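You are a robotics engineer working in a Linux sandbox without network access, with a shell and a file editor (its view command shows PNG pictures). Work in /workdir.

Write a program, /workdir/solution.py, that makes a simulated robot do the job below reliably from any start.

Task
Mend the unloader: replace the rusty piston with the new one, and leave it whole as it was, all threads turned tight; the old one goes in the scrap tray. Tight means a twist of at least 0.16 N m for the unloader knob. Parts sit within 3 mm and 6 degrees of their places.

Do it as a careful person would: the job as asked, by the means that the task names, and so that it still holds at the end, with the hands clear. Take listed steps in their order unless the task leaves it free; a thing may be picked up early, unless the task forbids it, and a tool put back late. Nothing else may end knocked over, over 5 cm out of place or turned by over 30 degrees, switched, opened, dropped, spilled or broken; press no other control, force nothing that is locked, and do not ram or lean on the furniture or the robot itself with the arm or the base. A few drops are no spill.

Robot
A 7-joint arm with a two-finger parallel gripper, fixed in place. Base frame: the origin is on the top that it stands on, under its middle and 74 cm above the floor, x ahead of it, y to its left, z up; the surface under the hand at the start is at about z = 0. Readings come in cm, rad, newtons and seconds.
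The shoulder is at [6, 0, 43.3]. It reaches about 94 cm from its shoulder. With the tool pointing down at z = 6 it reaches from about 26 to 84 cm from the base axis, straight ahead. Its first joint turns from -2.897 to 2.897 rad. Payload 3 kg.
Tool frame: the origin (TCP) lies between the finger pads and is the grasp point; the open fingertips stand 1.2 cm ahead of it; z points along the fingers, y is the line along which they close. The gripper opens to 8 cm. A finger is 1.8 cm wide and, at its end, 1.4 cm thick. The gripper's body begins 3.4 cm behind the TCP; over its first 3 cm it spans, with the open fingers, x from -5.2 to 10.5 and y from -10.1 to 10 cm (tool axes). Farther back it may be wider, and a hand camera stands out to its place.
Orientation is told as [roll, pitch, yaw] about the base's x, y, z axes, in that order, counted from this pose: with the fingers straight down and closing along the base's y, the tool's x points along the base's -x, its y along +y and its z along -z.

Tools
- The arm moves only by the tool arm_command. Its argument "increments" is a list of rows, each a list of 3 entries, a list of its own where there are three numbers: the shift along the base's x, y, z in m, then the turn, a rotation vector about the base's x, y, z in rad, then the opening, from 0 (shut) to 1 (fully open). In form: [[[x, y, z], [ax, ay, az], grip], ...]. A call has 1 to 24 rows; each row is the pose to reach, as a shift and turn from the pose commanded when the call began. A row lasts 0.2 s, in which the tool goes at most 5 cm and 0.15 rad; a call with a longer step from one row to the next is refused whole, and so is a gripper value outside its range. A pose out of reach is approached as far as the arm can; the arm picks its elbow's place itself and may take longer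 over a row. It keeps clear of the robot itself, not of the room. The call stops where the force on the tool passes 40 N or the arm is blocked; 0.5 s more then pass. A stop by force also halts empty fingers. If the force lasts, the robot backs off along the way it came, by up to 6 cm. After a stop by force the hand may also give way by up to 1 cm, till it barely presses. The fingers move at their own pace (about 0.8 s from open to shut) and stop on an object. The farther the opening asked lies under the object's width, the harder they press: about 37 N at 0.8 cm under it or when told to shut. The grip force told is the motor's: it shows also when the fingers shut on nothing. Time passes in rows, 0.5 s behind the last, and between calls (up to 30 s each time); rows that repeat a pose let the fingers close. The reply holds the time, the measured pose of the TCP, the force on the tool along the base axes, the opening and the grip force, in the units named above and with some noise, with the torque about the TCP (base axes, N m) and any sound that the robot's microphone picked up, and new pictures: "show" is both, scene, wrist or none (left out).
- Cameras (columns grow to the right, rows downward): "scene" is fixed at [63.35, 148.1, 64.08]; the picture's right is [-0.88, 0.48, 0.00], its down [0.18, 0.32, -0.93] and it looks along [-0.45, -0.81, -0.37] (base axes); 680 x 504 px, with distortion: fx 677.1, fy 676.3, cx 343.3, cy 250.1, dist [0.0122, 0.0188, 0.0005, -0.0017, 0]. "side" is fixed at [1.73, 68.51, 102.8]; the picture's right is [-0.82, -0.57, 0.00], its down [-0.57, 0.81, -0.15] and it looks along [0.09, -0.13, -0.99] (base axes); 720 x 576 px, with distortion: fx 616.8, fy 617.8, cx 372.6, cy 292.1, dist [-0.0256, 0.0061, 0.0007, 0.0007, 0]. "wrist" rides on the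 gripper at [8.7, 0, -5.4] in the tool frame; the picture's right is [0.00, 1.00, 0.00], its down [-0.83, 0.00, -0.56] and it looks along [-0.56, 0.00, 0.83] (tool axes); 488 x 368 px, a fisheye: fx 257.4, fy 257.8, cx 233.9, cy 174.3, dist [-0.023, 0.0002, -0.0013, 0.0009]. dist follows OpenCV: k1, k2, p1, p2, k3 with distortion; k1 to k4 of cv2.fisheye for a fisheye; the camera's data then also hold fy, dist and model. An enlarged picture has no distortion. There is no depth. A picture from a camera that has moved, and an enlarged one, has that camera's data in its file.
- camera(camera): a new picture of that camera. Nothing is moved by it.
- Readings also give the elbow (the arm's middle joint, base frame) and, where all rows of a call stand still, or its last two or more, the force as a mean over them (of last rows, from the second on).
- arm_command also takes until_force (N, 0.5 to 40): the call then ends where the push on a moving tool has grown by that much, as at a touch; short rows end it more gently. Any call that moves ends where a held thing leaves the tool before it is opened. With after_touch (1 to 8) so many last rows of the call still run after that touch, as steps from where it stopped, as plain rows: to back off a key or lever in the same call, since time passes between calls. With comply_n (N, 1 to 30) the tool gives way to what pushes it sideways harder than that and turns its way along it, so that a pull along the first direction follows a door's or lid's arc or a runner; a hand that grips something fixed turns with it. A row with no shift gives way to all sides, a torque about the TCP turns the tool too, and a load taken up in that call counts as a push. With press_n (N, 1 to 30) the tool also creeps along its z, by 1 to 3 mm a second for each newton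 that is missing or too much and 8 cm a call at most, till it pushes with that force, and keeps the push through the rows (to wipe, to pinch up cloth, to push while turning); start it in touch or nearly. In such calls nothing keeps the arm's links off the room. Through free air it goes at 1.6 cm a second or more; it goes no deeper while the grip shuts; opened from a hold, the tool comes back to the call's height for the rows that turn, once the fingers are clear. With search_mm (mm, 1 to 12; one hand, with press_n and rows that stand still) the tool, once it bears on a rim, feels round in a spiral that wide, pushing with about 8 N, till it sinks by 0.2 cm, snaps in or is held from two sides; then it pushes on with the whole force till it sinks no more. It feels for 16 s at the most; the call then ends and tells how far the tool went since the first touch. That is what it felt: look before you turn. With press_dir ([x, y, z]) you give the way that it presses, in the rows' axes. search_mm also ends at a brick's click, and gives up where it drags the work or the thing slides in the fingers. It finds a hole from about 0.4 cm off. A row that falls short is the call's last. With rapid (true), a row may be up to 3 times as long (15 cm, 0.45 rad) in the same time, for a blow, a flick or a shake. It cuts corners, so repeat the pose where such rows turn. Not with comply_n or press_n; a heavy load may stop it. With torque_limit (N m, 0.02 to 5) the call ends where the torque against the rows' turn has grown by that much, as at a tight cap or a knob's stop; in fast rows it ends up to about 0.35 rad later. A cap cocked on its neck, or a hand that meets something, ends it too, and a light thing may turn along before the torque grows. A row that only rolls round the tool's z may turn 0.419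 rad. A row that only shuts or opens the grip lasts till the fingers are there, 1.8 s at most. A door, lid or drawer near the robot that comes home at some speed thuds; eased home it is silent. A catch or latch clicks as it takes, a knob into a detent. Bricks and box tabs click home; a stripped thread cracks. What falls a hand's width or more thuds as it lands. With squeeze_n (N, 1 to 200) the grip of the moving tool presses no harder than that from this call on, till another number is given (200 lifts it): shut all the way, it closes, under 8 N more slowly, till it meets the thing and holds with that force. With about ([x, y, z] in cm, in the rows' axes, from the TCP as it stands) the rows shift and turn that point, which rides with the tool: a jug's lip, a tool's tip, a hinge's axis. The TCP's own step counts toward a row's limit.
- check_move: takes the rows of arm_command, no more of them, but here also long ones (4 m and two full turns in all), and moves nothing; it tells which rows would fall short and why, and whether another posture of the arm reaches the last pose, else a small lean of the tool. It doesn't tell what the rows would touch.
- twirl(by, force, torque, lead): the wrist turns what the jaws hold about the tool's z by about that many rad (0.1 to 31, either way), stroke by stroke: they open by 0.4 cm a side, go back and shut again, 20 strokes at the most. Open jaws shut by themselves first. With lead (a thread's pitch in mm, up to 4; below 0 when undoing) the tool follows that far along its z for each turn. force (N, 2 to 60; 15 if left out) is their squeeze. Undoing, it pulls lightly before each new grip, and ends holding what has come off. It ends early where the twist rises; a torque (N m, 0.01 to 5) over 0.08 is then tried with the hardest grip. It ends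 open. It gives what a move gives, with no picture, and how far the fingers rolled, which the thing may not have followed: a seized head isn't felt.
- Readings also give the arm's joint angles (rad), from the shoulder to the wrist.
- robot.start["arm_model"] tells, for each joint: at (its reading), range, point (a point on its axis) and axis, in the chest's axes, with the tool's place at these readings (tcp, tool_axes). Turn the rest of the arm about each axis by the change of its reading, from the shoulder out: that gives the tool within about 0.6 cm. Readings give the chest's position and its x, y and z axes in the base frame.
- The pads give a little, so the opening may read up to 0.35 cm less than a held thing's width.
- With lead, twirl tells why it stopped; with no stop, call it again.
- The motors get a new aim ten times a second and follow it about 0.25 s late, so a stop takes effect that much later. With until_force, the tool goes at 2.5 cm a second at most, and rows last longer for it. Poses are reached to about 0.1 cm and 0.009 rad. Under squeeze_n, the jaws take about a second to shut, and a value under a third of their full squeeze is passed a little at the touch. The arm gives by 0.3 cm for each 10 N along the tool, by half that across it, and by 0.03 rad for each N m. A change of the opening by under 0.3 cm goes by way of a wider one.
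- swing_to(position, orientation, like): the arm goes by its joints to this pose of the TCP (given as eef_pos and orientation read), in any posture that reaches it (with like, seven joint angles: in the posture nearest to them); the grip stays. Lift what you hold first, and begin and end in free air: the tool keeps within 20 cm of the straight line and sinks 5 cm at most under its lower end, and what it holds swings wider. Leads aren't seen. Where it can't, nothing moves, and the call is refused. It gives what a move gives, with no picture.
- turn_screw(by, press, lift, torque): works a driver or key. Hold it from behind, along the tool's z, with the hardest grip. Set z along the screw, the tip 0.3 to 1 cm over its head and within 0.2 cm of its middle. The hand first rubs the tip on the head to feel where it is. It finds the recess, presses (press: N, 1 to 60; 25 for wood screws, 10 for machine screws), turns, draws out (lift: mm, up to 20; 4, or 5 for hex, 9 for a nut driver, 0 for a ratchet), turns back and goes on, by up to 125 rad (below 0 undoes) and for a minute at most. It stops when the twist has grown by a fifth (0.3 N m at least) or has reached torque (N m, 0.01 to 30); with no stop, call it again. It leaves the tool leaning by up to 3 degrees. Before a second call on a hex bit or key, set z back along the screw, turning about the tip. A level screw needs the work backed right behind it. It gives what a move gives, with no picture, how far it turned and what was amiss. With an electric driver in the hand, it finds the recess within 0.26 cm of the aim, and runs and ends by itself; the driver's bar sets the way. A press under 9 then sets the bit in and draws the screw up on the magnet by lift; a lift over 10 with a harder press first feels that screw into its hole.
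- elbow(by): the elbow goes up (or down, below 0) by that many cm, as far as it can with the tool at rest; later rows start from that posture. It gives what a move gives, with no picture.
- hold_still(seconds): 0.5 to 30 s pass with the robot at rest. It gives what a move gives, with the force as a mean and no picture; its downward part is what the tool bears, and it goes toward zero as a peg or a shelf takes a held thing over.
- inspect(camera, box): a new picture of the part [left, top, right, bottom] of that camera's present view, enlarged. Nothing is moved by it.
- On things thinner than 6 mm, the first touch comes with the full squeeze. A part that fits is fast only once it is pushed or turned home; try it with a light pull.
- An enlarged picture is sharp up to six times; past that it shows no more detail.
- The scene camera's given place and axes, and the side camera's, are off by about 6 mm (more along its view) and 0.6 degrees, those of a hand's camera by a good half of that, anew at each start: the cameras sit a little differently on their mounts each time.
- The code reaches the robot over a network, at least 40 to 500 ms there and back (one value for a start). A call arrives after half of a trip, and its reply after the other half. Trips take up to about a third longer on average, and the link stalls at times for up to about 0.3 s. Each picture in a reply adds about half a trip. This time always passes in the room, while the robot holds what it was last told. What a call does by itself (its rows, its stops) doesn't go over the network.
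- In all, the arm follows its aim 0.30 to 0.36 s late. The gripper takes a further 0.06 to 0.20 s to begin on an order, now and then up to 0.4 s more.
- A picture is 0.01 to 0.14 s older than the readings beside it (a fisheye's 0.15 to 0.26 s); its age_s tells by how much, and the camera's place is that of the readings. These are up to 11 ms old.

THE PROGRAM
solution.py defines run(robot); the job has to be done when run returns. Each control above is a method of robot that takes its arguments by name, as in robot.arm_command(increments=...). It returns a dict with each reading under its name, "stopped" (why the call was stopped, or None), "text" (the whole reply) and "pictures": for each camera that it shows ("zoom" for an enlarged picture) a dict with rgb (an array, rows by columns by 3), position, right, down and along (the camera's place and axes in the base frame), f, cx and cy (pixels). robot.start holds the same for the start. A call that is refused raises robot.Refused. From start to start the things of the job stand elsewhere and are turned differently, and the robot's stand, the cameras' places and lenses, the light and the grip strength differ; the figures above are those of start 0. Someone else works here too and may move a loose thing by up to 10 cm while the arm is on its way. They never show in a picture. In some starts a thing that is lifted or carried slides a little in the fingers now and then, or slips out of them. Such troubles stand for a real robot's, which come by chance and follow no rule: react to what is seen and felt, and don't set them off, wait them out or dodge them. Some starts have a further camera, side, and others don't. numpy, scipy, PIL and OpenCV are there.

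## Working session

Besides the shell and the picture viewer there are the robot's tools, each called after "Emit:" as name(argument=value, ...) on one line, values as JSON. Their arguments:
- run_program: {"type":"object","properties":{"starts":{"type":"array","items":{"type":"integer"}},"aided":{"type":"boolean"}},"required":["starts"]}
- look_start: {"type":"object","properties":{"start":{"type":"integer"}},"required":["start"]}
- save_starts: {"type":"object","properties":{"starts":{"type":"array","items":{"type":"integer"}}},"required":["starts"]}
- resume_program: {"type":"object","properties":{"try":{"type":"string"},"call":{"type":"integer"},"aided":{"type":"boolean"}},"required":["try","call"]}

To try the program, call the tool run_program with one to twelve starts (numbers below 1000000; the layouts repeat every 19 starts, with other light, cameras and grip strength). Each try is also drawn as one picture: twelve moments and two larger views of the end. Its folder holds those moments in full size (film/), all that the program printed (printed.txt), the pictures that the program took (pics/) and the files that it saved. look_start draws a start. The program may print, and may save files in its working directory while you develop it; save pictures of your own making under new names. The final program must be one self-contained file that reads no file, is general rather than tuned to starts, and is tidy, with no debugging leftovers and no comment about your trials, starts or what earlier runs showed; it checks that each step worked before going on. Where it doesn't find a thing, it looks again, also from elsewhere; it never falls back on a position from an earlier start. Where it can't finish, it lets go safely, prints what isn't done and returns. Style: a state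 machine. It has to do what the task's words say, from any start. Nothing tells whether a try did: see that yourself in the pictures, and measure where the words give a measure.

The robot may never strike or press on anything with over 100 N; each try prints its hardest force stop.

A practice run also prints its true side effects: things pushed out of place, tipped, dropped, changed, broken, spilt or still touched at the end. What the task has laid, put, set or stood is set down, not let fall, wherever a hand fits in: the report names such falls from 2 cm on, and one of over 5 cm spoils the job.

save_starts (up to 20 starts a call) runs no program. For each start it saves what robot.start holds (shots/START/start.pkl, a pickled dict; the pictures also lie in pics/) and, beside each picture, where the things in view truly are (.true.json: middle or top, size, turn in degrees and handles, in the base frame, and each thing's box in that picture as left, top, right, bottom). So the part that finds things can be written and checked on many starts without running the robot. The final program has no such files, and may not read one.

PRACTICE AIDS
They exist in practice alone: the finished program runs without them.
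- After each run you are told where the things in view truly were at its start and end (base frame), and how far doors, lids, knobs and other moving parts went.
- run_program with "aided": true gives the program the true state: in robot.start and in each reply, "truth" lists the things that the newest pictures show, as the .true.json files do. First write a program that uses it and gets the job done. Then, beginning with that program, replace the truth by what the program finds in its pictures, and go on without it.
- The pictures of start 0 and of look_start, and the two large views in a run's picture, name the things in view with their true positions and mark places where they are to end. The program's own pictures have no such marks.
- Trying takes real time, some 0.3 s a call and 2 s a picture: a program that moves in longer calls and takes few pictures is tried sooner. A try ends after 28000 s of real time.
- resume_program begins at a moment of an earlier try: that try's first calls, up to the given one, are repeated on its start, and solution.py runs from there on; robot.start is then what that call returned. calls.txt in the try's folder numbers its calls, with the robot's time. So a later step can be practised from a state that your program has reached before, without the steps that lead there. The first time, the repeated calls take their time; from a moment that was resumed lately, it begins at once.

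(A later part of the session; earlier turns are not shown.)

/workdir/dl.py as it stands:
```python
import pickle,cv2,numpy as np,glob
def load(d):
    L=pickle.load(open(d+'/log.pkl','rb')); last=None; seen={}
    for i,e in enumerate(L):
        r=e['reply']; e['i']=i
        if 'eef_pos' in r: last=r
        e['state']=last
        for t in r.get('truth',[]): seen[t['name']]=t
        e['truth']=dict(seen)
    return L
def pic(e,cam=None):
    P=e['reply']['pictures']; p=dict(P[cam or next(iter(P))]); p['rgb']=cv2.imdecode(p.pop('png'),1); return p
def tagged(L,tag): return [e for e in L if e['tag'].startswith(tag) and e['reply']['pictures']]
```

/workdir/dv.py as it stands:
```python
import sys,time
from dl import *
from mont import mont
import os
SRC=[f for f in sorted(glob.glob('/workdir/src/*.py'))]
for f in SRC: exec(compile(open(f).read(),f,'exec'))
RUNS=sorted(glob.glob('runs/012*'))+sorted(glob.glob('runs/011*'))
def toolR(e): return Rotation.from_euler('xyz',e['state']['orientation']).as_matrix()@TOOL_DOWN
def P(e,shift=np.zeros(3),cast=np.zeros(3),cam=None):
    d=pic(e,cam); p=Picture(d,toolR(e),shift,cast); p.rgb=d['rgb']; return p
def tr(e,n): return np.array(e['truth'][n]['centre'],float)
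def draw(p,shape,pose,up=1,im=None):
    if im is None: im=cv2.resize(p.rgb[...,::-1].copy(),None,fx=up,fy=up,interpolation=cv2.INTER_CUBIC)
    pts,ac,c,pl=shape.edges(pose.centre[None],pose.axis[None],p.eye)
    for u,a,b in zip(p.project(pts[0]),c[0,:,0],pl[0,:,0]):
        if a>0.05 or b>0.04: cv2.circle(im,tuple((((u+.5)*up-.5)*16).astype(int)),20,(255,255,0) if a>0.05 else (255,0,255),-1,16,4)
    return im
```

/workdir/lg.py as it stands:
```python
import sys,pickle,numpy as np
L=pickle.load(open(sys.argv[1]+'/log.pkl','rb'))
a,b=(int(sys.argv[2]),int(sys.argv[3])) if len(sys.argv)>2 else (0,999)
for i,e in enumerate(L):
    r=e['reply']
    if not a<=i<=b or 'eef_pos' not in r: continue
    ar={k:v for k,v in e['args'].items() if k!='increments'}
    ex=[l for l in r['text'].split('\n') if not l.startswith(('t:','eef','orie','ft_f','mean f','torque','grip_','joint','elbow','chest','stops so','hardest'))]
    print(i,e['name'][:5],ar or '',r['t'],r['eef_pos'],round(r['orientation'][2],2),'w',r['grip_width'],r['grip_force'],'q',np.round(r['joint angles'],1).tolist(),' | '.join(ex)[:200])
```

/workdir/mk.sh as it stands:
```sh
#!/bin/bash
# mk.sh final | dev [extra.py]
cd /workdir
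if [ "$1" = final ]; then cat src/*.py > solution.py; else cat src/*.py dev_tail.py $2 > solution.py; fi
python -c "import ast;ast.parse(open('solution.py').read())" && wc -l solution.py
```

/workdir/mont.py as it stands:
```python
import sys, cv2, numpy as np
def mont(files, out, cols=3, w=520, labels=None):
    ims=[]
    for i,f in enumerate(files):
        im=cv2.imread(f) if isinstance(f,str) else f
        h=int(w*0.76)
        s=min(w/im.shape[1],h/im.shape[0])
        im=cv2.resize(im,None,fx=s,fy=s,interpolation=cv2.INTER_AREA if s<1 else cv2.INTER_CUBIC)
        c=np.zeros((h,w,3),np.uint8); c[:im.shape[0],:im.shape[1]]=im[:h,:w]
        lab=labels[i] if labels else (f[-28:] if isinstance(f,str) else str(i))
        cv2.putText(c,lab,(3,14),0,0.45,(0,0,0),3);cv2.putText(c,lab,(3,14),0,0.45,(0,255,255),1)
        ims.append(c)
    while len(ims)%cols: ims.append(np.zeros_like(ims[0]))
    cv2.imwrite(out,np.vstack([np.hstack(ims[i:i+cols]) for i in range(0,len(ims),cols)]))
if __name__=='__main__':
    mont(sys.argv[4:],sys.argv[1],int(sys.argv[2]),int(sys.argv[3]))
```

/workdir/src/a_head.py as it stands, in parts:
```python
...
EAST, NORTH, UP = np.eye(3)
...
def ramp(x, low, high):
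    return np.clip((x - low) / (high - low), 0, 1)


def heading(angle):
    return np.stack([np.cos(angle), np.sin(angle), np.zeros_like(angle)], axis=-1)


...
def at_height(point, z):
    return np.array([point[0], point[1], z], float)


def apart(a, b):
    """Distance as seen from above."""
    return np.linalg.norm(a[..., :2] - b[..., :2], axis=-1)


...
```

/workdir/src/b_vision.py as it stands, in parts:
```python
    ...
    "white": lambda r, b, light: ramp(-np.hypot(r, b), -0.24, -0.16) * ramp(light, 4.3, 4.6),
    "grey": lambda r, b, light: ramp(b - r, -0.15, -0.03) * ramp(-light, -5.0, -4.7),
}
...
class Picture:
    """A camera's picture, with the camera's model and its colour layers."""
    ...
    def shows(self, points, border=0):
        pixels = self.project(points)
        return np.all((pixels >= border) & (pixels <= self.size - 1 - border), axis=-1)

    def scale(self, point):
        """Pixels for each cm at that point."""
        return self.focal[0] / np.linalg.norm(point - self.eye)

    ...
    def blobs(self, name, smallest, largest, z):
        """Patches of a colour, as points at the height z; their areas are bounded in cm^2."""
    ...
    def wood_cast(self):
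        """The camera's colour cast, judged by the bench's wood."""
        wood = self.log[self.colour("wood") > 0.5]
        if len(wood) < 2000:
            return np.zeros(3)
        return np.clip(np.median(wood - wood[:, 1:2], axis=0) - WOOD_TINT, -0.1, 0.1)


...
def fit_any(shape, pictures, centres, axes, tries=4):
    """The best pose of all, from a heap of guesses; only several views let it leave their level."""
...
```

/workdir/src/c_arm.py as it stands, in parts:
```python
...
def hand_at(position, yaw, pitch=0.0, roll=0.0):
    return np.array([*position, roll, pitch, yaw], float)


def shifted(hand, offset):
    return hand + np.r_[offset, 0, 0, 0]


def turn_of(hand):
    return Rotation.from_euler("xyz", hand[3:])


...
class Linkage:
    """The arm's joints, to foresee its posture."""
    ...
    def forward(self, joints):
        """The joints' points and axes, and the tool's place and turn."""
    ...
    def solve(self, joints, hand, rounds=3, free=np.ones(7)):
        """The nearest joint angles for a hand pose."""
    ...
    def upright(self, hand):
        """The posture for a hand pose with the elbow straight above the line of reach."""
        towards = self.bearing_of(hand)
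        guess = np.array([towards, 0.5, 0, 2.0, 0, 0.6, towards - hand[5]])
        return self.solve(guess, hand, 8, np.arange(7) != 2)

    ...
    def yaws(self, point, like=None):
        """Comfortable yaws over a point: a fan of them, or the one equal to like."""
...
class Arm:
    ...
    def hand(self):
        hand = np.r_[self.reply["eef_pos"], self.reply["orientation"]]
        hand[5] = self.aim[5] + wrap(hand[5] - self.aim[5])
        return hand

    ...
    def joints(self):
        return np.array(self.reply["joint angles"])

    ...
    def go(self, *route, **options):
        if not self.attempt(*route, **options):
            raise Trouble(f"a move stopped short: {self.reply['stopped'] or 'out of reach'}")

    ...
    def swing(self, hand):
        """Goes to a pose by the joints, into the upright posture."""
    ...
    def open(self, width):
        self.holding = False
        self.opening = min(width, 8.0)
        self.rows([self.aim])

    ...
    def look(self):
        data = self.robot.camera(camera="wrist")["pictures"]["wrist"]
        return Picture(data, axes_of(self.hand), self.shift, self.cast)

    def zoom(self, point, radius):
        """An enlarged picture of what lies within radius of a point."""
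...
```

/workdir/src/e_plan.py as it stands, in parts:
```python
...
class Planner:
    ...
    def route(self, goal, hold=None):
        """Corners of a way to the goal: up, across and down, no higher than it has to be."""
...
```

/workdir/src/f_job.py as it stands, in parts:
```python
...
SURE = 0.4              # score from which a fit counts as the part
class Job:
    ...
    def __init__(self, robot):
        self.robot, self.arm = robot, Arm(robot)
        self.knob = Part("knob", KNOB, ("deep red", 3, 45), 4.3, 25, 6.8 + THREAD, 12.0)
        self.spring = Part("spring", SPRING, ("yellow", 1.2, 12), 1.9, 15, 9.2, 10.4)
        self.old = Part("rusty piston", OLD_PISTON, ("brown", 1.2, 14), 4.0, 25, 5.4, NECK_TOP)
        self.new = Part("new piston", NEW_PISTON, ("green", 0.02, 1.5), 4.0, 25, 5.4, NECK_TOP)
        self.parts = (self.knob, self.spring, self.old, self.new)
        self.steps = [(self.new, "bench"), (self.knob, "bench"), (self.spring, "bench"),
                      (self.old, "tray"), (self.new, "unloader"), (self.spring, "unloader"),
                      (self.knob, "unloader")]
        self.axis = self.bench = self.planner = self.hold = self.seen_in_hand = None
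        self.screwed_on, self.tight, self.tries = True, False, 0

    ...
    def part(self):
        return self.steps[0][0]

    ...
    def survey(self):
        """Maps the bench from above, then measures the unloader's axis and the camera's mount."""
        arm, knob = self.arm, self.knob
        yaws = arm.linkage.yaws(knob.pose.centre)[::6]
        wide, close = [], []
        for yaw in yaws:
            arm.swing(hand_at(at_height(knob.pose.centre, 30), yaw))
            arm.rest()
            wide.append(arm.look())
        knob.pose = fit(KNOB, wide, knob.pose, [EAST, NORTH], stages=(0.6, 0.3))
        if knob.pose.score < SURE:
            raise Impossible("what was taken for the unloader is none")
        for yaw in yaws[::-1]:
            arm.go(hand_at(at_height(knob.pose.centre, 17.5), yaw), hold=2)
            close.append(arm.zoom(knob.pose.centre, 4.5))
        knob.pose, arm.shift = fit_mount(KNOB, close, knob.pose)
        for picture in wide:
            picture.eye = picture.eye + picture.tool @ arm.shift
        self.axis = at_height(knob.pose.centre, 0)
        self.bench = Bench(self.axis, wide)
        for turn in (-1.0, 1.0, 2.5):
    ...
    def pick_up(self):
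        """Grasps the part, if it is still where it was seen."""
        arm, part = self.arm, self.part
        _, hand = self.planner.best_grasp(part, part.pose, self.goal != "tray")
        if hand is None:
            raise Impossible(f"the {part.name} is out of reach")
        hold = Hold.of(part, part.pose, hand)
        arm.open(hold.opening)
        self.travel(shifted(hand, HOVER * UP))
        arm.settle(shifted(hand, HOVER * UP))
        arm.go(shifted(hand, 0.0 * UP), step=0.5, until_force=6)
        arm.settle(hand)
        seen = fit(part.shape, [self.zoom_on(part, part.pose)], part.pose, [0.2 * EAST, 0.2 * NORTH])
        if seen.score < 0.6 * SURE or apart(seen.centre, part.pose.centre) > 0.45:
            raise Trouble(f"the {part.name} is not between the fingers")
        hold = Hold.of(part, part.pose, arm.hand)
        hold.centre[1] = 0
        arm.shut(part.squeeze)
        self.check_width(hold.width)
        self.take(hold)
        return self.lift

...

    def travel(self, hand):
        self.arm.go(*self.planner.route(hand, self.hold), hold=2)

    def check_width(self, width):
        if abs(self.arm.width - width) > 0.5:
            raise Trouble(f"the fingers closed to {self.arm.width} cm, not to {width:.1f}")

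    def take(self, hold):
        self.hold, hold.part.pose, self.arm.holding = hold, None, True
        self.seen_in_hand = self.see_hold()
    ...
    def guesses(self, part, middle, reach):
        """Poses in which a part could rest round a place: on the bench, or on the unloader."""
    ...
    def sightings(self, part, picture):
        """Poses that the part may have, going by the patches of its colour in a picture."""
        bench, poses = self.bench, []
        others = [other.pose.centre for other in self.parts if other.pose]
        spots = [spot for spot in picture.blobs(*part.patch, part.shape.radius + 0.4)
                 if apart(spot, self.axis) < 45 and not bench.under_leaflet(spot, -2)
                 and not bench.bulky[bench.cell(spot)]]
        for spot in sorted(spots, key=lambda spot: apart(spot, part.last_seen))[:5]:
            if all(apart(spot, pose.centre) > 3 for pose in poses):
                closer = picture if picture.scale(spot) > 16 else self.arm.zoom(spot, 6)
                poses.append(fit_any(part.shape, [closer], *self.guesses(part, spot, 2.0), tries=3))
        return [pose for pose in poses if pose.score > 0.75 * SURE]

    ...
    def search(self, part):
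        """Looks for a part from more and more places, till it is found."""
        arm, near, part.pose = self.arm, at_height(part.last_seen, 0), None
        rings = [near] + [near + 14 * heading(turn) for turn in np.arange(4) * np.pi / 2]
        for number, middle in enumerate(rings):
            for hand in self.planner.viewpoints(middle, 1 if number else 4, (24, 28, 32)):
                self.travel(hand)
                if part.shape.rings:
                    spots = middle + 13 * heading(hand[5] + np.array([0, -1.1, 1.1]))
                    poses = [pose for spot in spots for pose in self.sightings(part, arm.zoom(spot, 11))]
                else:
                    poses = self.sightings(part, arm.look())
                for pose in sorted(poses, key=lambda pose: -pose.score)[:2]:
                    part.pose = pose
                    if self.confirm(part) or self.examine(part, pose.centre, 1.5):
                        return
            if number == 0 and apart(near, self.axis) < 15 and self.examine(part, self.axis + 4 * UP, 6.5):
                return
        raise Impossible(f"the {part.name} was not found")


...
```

View /workdir/v/m.png

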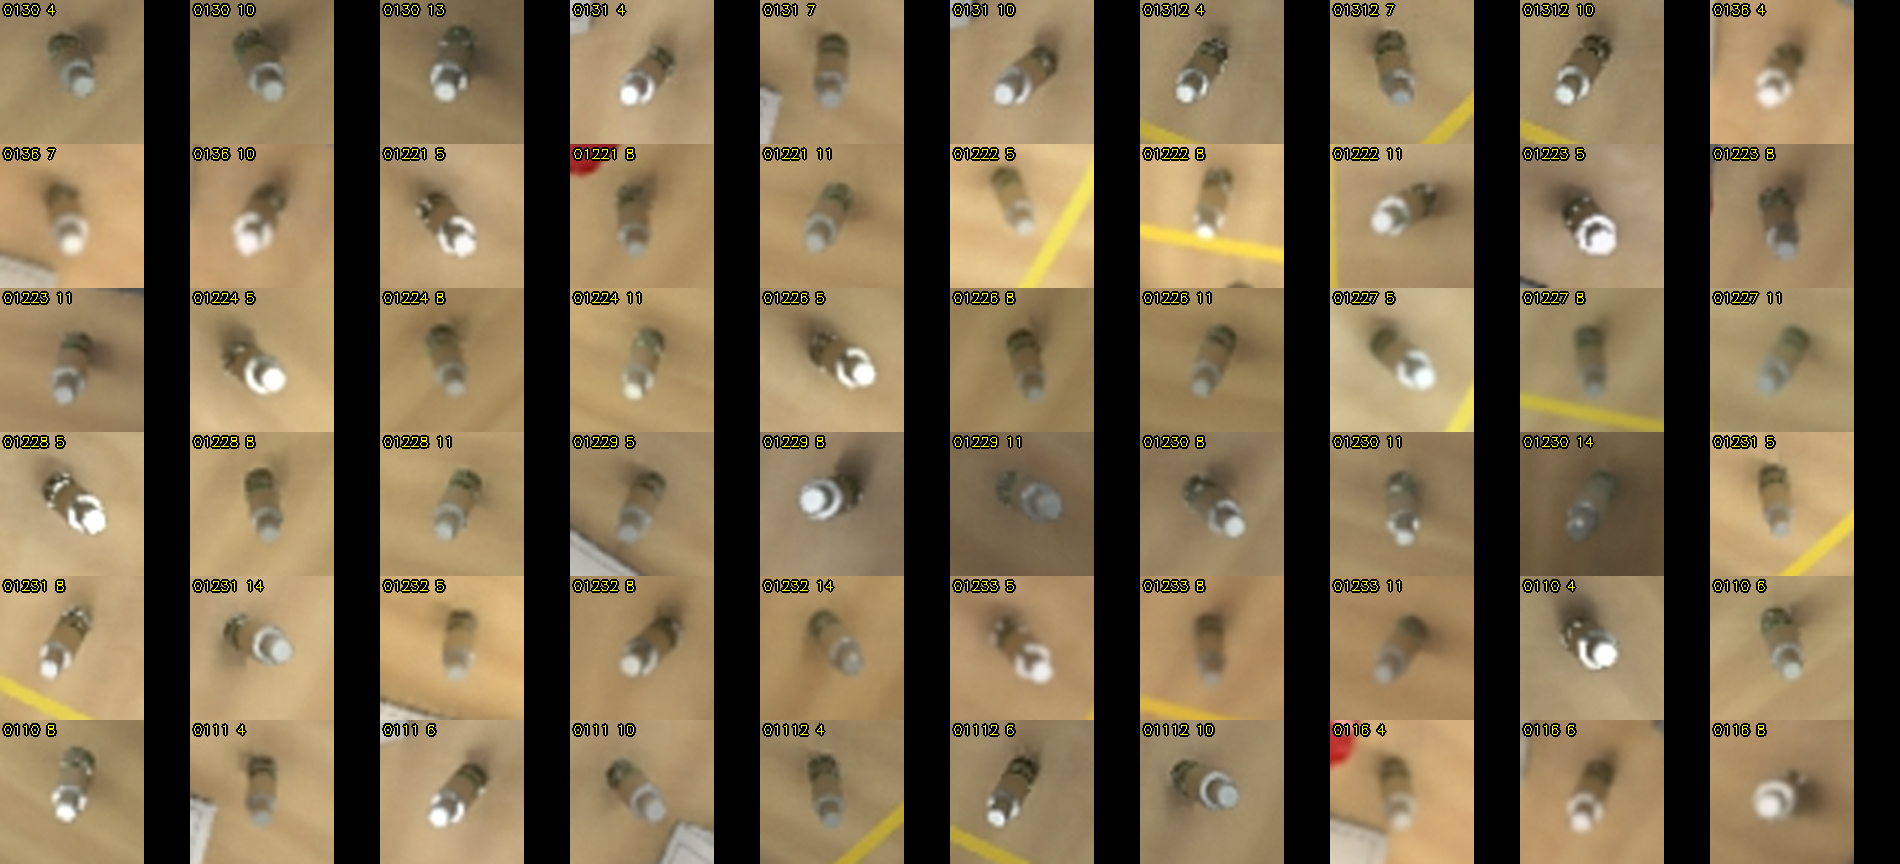

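```bash
cd /workdir; cat > t13.py <<'E'
from dv import *
np.set_printoptions(precision=2,suppress=True,linewidth=200)
for d in ['runs/013_start6','runs/013_start12']:
    L=load(d); lk=Linkage(L[0]['reply']); prev=L[0]['reply']
    for e in L[1:]:
        r=e['reply']
        if 'eef_pos' not in r: continue
        if e['name']=='arm_command':
            q=np.array(prev['joint angles']); h=np.r_[prev['eef_pos'],prev['orientation']]
            for row in e['args']['increments']:
                hh=np.r_[h[:3]+100*np.array(row[0]),(Rotation.from_rotvec(row[1])*turn_of(h)).as_euler('xyz')]
                q=lk.solve(q,hh,2)
            print(e['i'],np.array(r['joint angles']),q-r['joint angles'],np.array(r['elbow']),lk.forward(np.array(r['joint angles']))[0][3])
        prev=r
E
python t13.py; python lg.py runs/013_start12 0 30 | cut -c1-30,200-420 | head -30
```

```text
1 [ 0.21 -0.27  0.05  2.65  0.02  0.76  0.24] [ 0. -0.  0.  0.  0.  0.  0.] [ 5.56  0.37 76.01] [ 5.59  0.32 75.97]
2 [ 0.21 -0.27  0.05  2.65  0.02  0.76  0.24] [ 0. -0.  0.  0. -0.  0.  0.] [ 5.56  0.37 76.01] [ 5.59  0.32 75.97]
3 [-0.08  0.02 -0.26  2.33  0.01  0.8  -0.  ] [ 0.01  0.   -0.01  0.   -0.   -0.01 -0.  ] [14.24 -3.04 74.61] [14.32 -2.76 74.77]
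17 [-0.35  0.36  0.    2.36 -0.    0.41 -2.89] [-0.05  0.    0.04  0.   -0.04  0.    0.03] [23.76 -6.53 69.92] [23.77 -6.38 69.96]
19 [-0.08  0.37 -0.23  2.36  0.21  0.42 -1.61] [ 0.03  0.   -0.03 -0.    0.02  0.01 -0.01] [24.76 -3.34 69.85] [24.78 -3.5  69.8 ]
21 [ 0.21  0.42 -0.5   2.35  0.46  0.46 -0.36] [ 0.    0.   -0.   -0.   -0.01  0.    0.02] [25.84  0.23 69.08] [25.91  0.22 69.2 ]
23 [ 0.49  0.52 -0.76  2.32  0.72  0.55  0.9 ] [-0.   -0.    0.    0.   -0.01 -0.    0.  ] [27.1   4.95 67.66] [27.16  4.79 67.72]
25 [ 0.53  0.3  -0.84  2.36  0.4   0.61  0.4 ] [-0.   -0.    0.    0.   -0.   -0.01 -0.  ] [22.16  2.14 71.74] [21.83  2.07 71.8 ]
29 [ 0.24  0.24 -0.57  2.37  0.23  0.58 -1.16] [ 0.01 -0.   -0.01  0.    0.    0.    0.  ] [20.97 -0.94 72.34] [20.94 -0.86 72.34]
33 [ 0.01  0.21 -0.34  2.37  0.13  0.58 -2.51] [ 0.03  0.   -0.03  0.    0.01 -0.01 -0.01] [20.12 -2.71 72.54] [20.35 -2.64 72.53]
37 [-0.03  0.47 -0.26  2.34  0.33  0.37 -2.66] [-0.03 -0.    0.03 -0.   -0.03  0.    0.03] [27.64 -2.84 67.89] [27.45 -2.81 67.77]
39 [ 0.24  0.53 -0.51  2.31  0.64  0.43 -1.44] [ 0.01  0.   -0.01  0.    0.02  0.   -0.01] [28.46  1.29 66.78] [28.59  1.5  66.84]
41 [ 0.47  0.63 -0.72  2.29  0.88  0.53 -0.4 ] [-0.01 -0.01  0.01 -0.   -0.01 -0.01  0.  ] [29.32  5.67 65.34] [29.48  5.81 65.25]
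43 [ 0.46  0.71 -0.82  1.83  0.66  0.9  -0.2 ] [-0.   -0.    0.01  0.   -0.01 -0.01  0.  ] [31.13  5.74 63.47] [30.96  5.71 63.57]
47 [ 1.05  0.3  -1.07  2.45  0.49  0.6   0.09] [ 0.01  0.   -0.01  0.    0.    0.   -0.  ] [18.8   7.96 72.28] [18.76  7.81 72.34]
51 [ 1.62  0.23 -2.    2.78  0.45  0.5  -0.35] [ 0.13 -0.04 -0.15  0.   -0.1  -0.01  0.07] [13.38  4.   74.71] [13.29  4.17 74.87]
55 [ 1.71 -0.53 -2.28  2.12 -0.59  0.75  0.36] [ 0.    0.   -0.    0.    0.01 -0.   -0.  ] [ 15.08 -19.45  68.04] [ 15.13 -19.38  67.97]
60 [ 1.71 -0.53 -2.28  2.12 -0.59  0.75  0.36] [-0.  0.  0. -0.  0. -0. -0.] [ 15.08 -19.45  68.04] [ 15.13 -19.38  67.97]
61 [ 1.71 -0.53 -2.28  2.12 -0.59  0.75  0.36] [-0.  0.  0. -0.  0. -0. -0.] [ 15.08 -19.45  68.04] [ 15.13 -19.38  67.97]
1 [ 0.33 -0.06  0.04  2.44  0.    0.76  0.36] [ 0.  0.  0.  0.  0.  0. -0.] [12.08  2.33 75.22] [11.89  2.29 75.33]
2 [ 0.33 -0.07  0.04  2.44  0.    0.77  0.36] [ 0. -0.  0.  0.  0.  0. -0.] [11.63  2.43 75.15] [11.62  2.2  75.39]
3 [ 0.41 -0.39  0.04  2.77  0.02  0.77 -0.02] [ 0.   -0.01 -0.    0.01  0.   -0.    0.  ] [ 1.72 -1.51 75.95] [ 1.83 -1.47 75.65]
17 [ 0.44  0.11 -0.02  2.81 -0.01  0.23 -2.89] [ 0.    0.    0.    0.   -0.   -0.01  0.01] [16.44  4.88 73.76] [16.62  4.87 73.79]
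19 [ 0.62  0.11 -0.17  2.8   0.07  0.23 -1.51] [ 0.04  0.   -0.04 -0.    0.01 -0.   -0.01] [16.32  5.54 73.59] [16.31  5.61 73.77]
21 [ 0.88  0.13 -0.4   2.8   0.22  0.24 -0.19] [-0.04 -0.    0.04 -0.   -0.03  0.    0.02] [16.07  6.92 73.84] [15.84  6.8  73.68]
23 [ 1.16  0.15 -0.65  2.79  0.39  0.24  1.12] [-0.03  0.    0.03 -0.   -0.   -0.    0.01] [14.95  8.4  73.9 ] [15.02  8.35 73.55]
25 [ 1.21 -0.17 -0.83  2.8  -0.28  0.47  1.59] [ 0.11 -0.02 -0.12 -0.   -0.06  0.    0.04] [11.74 -1.81 75.38] [11.76 -2.06 75.37]
0 start  0.0 [50.47, 16.83, 32
1 arm_c  1.2 [50.46, 16.83, 32
2 arm_c  3.0 [50.47, 16.83, 33
3 arm_c  5.4 [39.33, 15.9, 33.
5 swing {'position': [39.96462288846855408787, 0.6617309531681232, 1.3994880056889725]} 9.6 [39.95, 15.32, 29.98] -0.98 w 8.01 0.2 q [0.4, -0.3, 0.0, 2.8, 0.0, 0.7, 1.4] 
6 hold_ {'seconds': 0.5} 11.1 
8 swing {'position': [39.964625954679657e-05, 0.6618086653538278, -0.033169338768122676]} 15.2 [39.93, 15.31, 29.97] 0.46 w 8.01 0.0 q [0.4, -0.3, -0.0, 2.8, -0.0, 0.7, -0.0] 
9 hold_ {'seconds': 0.5} 16.8 
11 swing {'position': [39.9646932843718622844, 0.661724805186432, -1.4658647638113276]} 20.9 [39.92, 15.33, 30.02] 1.89 w 8.01 0.1 q [0.4, -0.3, -0.0, 2.8, -0.0, 0.7, -1.5] 
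12 hold_ {'seconds': 0.5} 22.5
14 swing {'position': [39.96465477327979e-05, 0.6616244809729573, -2.89969920334403]} 26.6 [39.92, 15.34, 29.99] -2.96 w 8.01 0.1 q [0.4, -0.3, -0.0, 2.8, -0.0, 0.7, -2.9] 
15 hold_ {'seconds': 0.5} 28.1
17 arm_c  31.4 [39.95, 15.33, 
19 arm_c  36.4 [39.85, 15.45, 
21 arm_c  41.1 [39.86, 15.36, 
23 arm_c  46.0 [39.87, 15.35, 
25 arm_c  51.1 [39.94, 16.02, 
```

```bash
cd /workdir; cat > rep.py <<'E'
def rep(f,a,b,n=1):
    f='/workdir/src/'+f if '/' not in f and not f.startswith('dev') else f
    s=open(f).read(); assert s.count(a)>=1,('missing',a); assert n==0 or s.count(a)==n,('count',s.count(a),a)
    open(f,'w').write(s.replace(a,b))
E
python - <<'E'
from rep import rep
rep('b_vision.py','''    "grey": lambda''','''    "steel": lambda r, b, light: ramp(b - r, -0.32, -0.16) * ramp(r, -0.25, -0.15),
    "grey": lambda''')
rep('f_job.py','("green", 0.02, 1.5)','("steel", 0.3, 12)')
rep('f_job.py','''        yaws = arm.linkage.yaws(knob.pose.centre)[::6]
        wide, close = [], []
        for yaw in yaws:
''','''        yaws = arm.linkage.yaws(knob.pose.centre)
        wide, close = [], []
        for yaw in yaws[[4, 0, 18, 14, 9]]:
''')
rep('f_job.py',"for yaw in yaws[::-1]:","for yaw in yaws[[12, 18, 6, 0]]:")
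rep('f_job.py','''        others = [other.pose.centre for other in self.parts if other.pose]
        spots = [spot for spot in picture.blobs(*part.patch, part.shape.radius + 0.4)
''','''        spots = [spot for spot in picture.blobs(*part.patch, part.shape.length / 2)
''')
rep('f_job.py','''                closer = picture if picture.scale(spot) > 16 else self.arm.zoom(spot, 6)
                poses.append(fit_any(part.shape, [closer], *self.guesses(part, spot, 2.0), tries=3))
        return [pose for pose in poses if pose.score > 0.75 * SURE]''','''                closer = self.arm.zoom(spot, 5.5)
                poses.append(fit_any(part.shape, [closer], *self.guesses(part, spot, 2.5), tries=3))
                if poses[-1].score > SURE:
                    break
        return [pose for pose in poses if pose.score > 0.6 * SURE]''')
rep('f_job.py','''                if part.shape.rings:
                    spots = middle + 13 * heading(hand[5] + np.array([0, -1.1, 1.1]))
                    poses = [pose for spot in spots for pose in self.sightings(part, arm.zoom(spot, 11))]
                else:
                    poses = self.sightings(part, arm.look())
                for pose in sorted(poses, key=lambda pose: -pose.score)[:2]:''','''                poses = self.sightings(part, arm.look())
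                for pose in sorted(poses, key=lambda pose: -pose.score)[:2]:''')
rep('f_job.py','''    def travel(self, hand):
        self.arm.go(*self.planner.route(hand, self.hold), hold=2)
''','''    def travel(self, hand):
        """Goes to a pose by a free way; an elbow that has drifted aside is first set upright."""
        arm = self.arm
        if abs(arm.joints[2]) > 1.3:
            aloft = hand_at(at_height(self.axis, 30), arm.linkage.yaws(self.axis)[9], arm.aim[4])
            arm.go(*self.planner.route(aloft, self.hold))
            arm.swing(aloft)
        arm.go(*self.planner.route(hand, self.hold), hold=2)
''')
rep('f_job.py',"arm.go(shifted(hand, 0.0 * UP), step=0.5, until_force=6)","arm.go(hand, step=0.5, until_force=6)")
E
./mk.sh dev
cat > t14.py <<'E'
from dv import *
cal=pickle.load(open('cal.pkl','rb'))
for d in sorted(glob.glob('runs/013*'))+RUNS:
    L=load(d); cast=Picture(pic(L[0],'wrist')).wood_cast()
    es=[e for e in L if e['name']=='camera' and 'wrist' in e['reply']['pictures'] and e['state']['eef_pos'][2]>22][:5]
    out=[]
    for e in es:
        if 'new piston' not in e['truth']: continue
        p=P(e,cast=cast); c=tr(e,'new piston'); K=tr(e,'unloader knob')
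        if not p.shows(c,5): continue
        b=[x for x in p.blobs('steel',0.3,12,2.5) if apart(x,K)<45]
        ds=[apart(x,c) for x in b]
        out.append('%.1f/%d/%d'%(min(ds+[99]),sum(apart(x,K)<apart(c,K)-2 for x in b),len(b)))
    print(d,out)
E
python t14.py
```

```text
1537 solution.py
runs/013_start0 ['0.2/0/4', '0.4/1/5', '0.4/0/4', '0.6/1/4', '0.6/2/4']
runs/013_start1 ['1.0/0/3', '1.4/0/5', '1.1/0/3', '0.2/0/2']
runs/013_start12 ['1.6/0/4', '1.6/2/6', '1.6/0/4']
runs/013_start6 ['1.1/0/4', '0.9/1/6', '1.1/0/4', '0.6/1/5', '0.3/1/4']
runs/012_start21 ['0.9/2/6', '1.8/1/6', '1.3/1/6', '0.4/0/2']
runs/012_start22 ['0.6/2/6', '1.1/1/5', '0.9/2/6', '0.6/0/2']
runs/012_start23 ['0.7/2/6', '1.7/1/6', '1.4/1/5', '0.7/0/3']
runs/012_start24 ['0.6/1/5', '1.3/0/5', '1.5/1/4', '0.8/0/3']
runs/012_start26 ['1.1/2/6', '2.5/1/7', '1.7/1/4', '0.5/0/2']
runs/012_start27 ['0.8/2/6', '2.3/1/5', '1.4/1/4', '0.5/0/1']
runs/012_start28 ['0.8/2/5', '2.0/1/7', '1.1/1/4', '0.1/1/3']
runs/012_start29 ['1.7/1/6', '0.8/1/7', '0.9/1/4', '1.5/0/3']
runs/012_start30 ['0.2/1/5', '1.1/0/5', '1.8/1/4', '1.0/0/2']
runs/012_start31 ['1.9/1/5', '1.8/0/5', '1.0/1/4', '0.4/0/3']
runs/012_start32 ['1.3/1/5', '0.7/1/7', '0.2/1/4', '0.8/0/2']
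runs/012_start33 ['0.9/2/6', '2.3/1/6', '1.4/1/5', '0.4/1/4']
runs/011_start0 ['0.2/0/5', '0.8/1/6', '0.7/0/3', '0.5/0/3']
runs/011_start1 ['2.0/0/4', '1.1/1/4', '0.3/0/4', '0.5/0/2']
runs/011_start12 ['2.1/1/5', '2.1/1/5', '1.1/1/5', '0.2/0/3']
runs/011_start6 ['1.2/1/5', '1.3/1/7', '0.6/1/5', '0.4/0/3']
```

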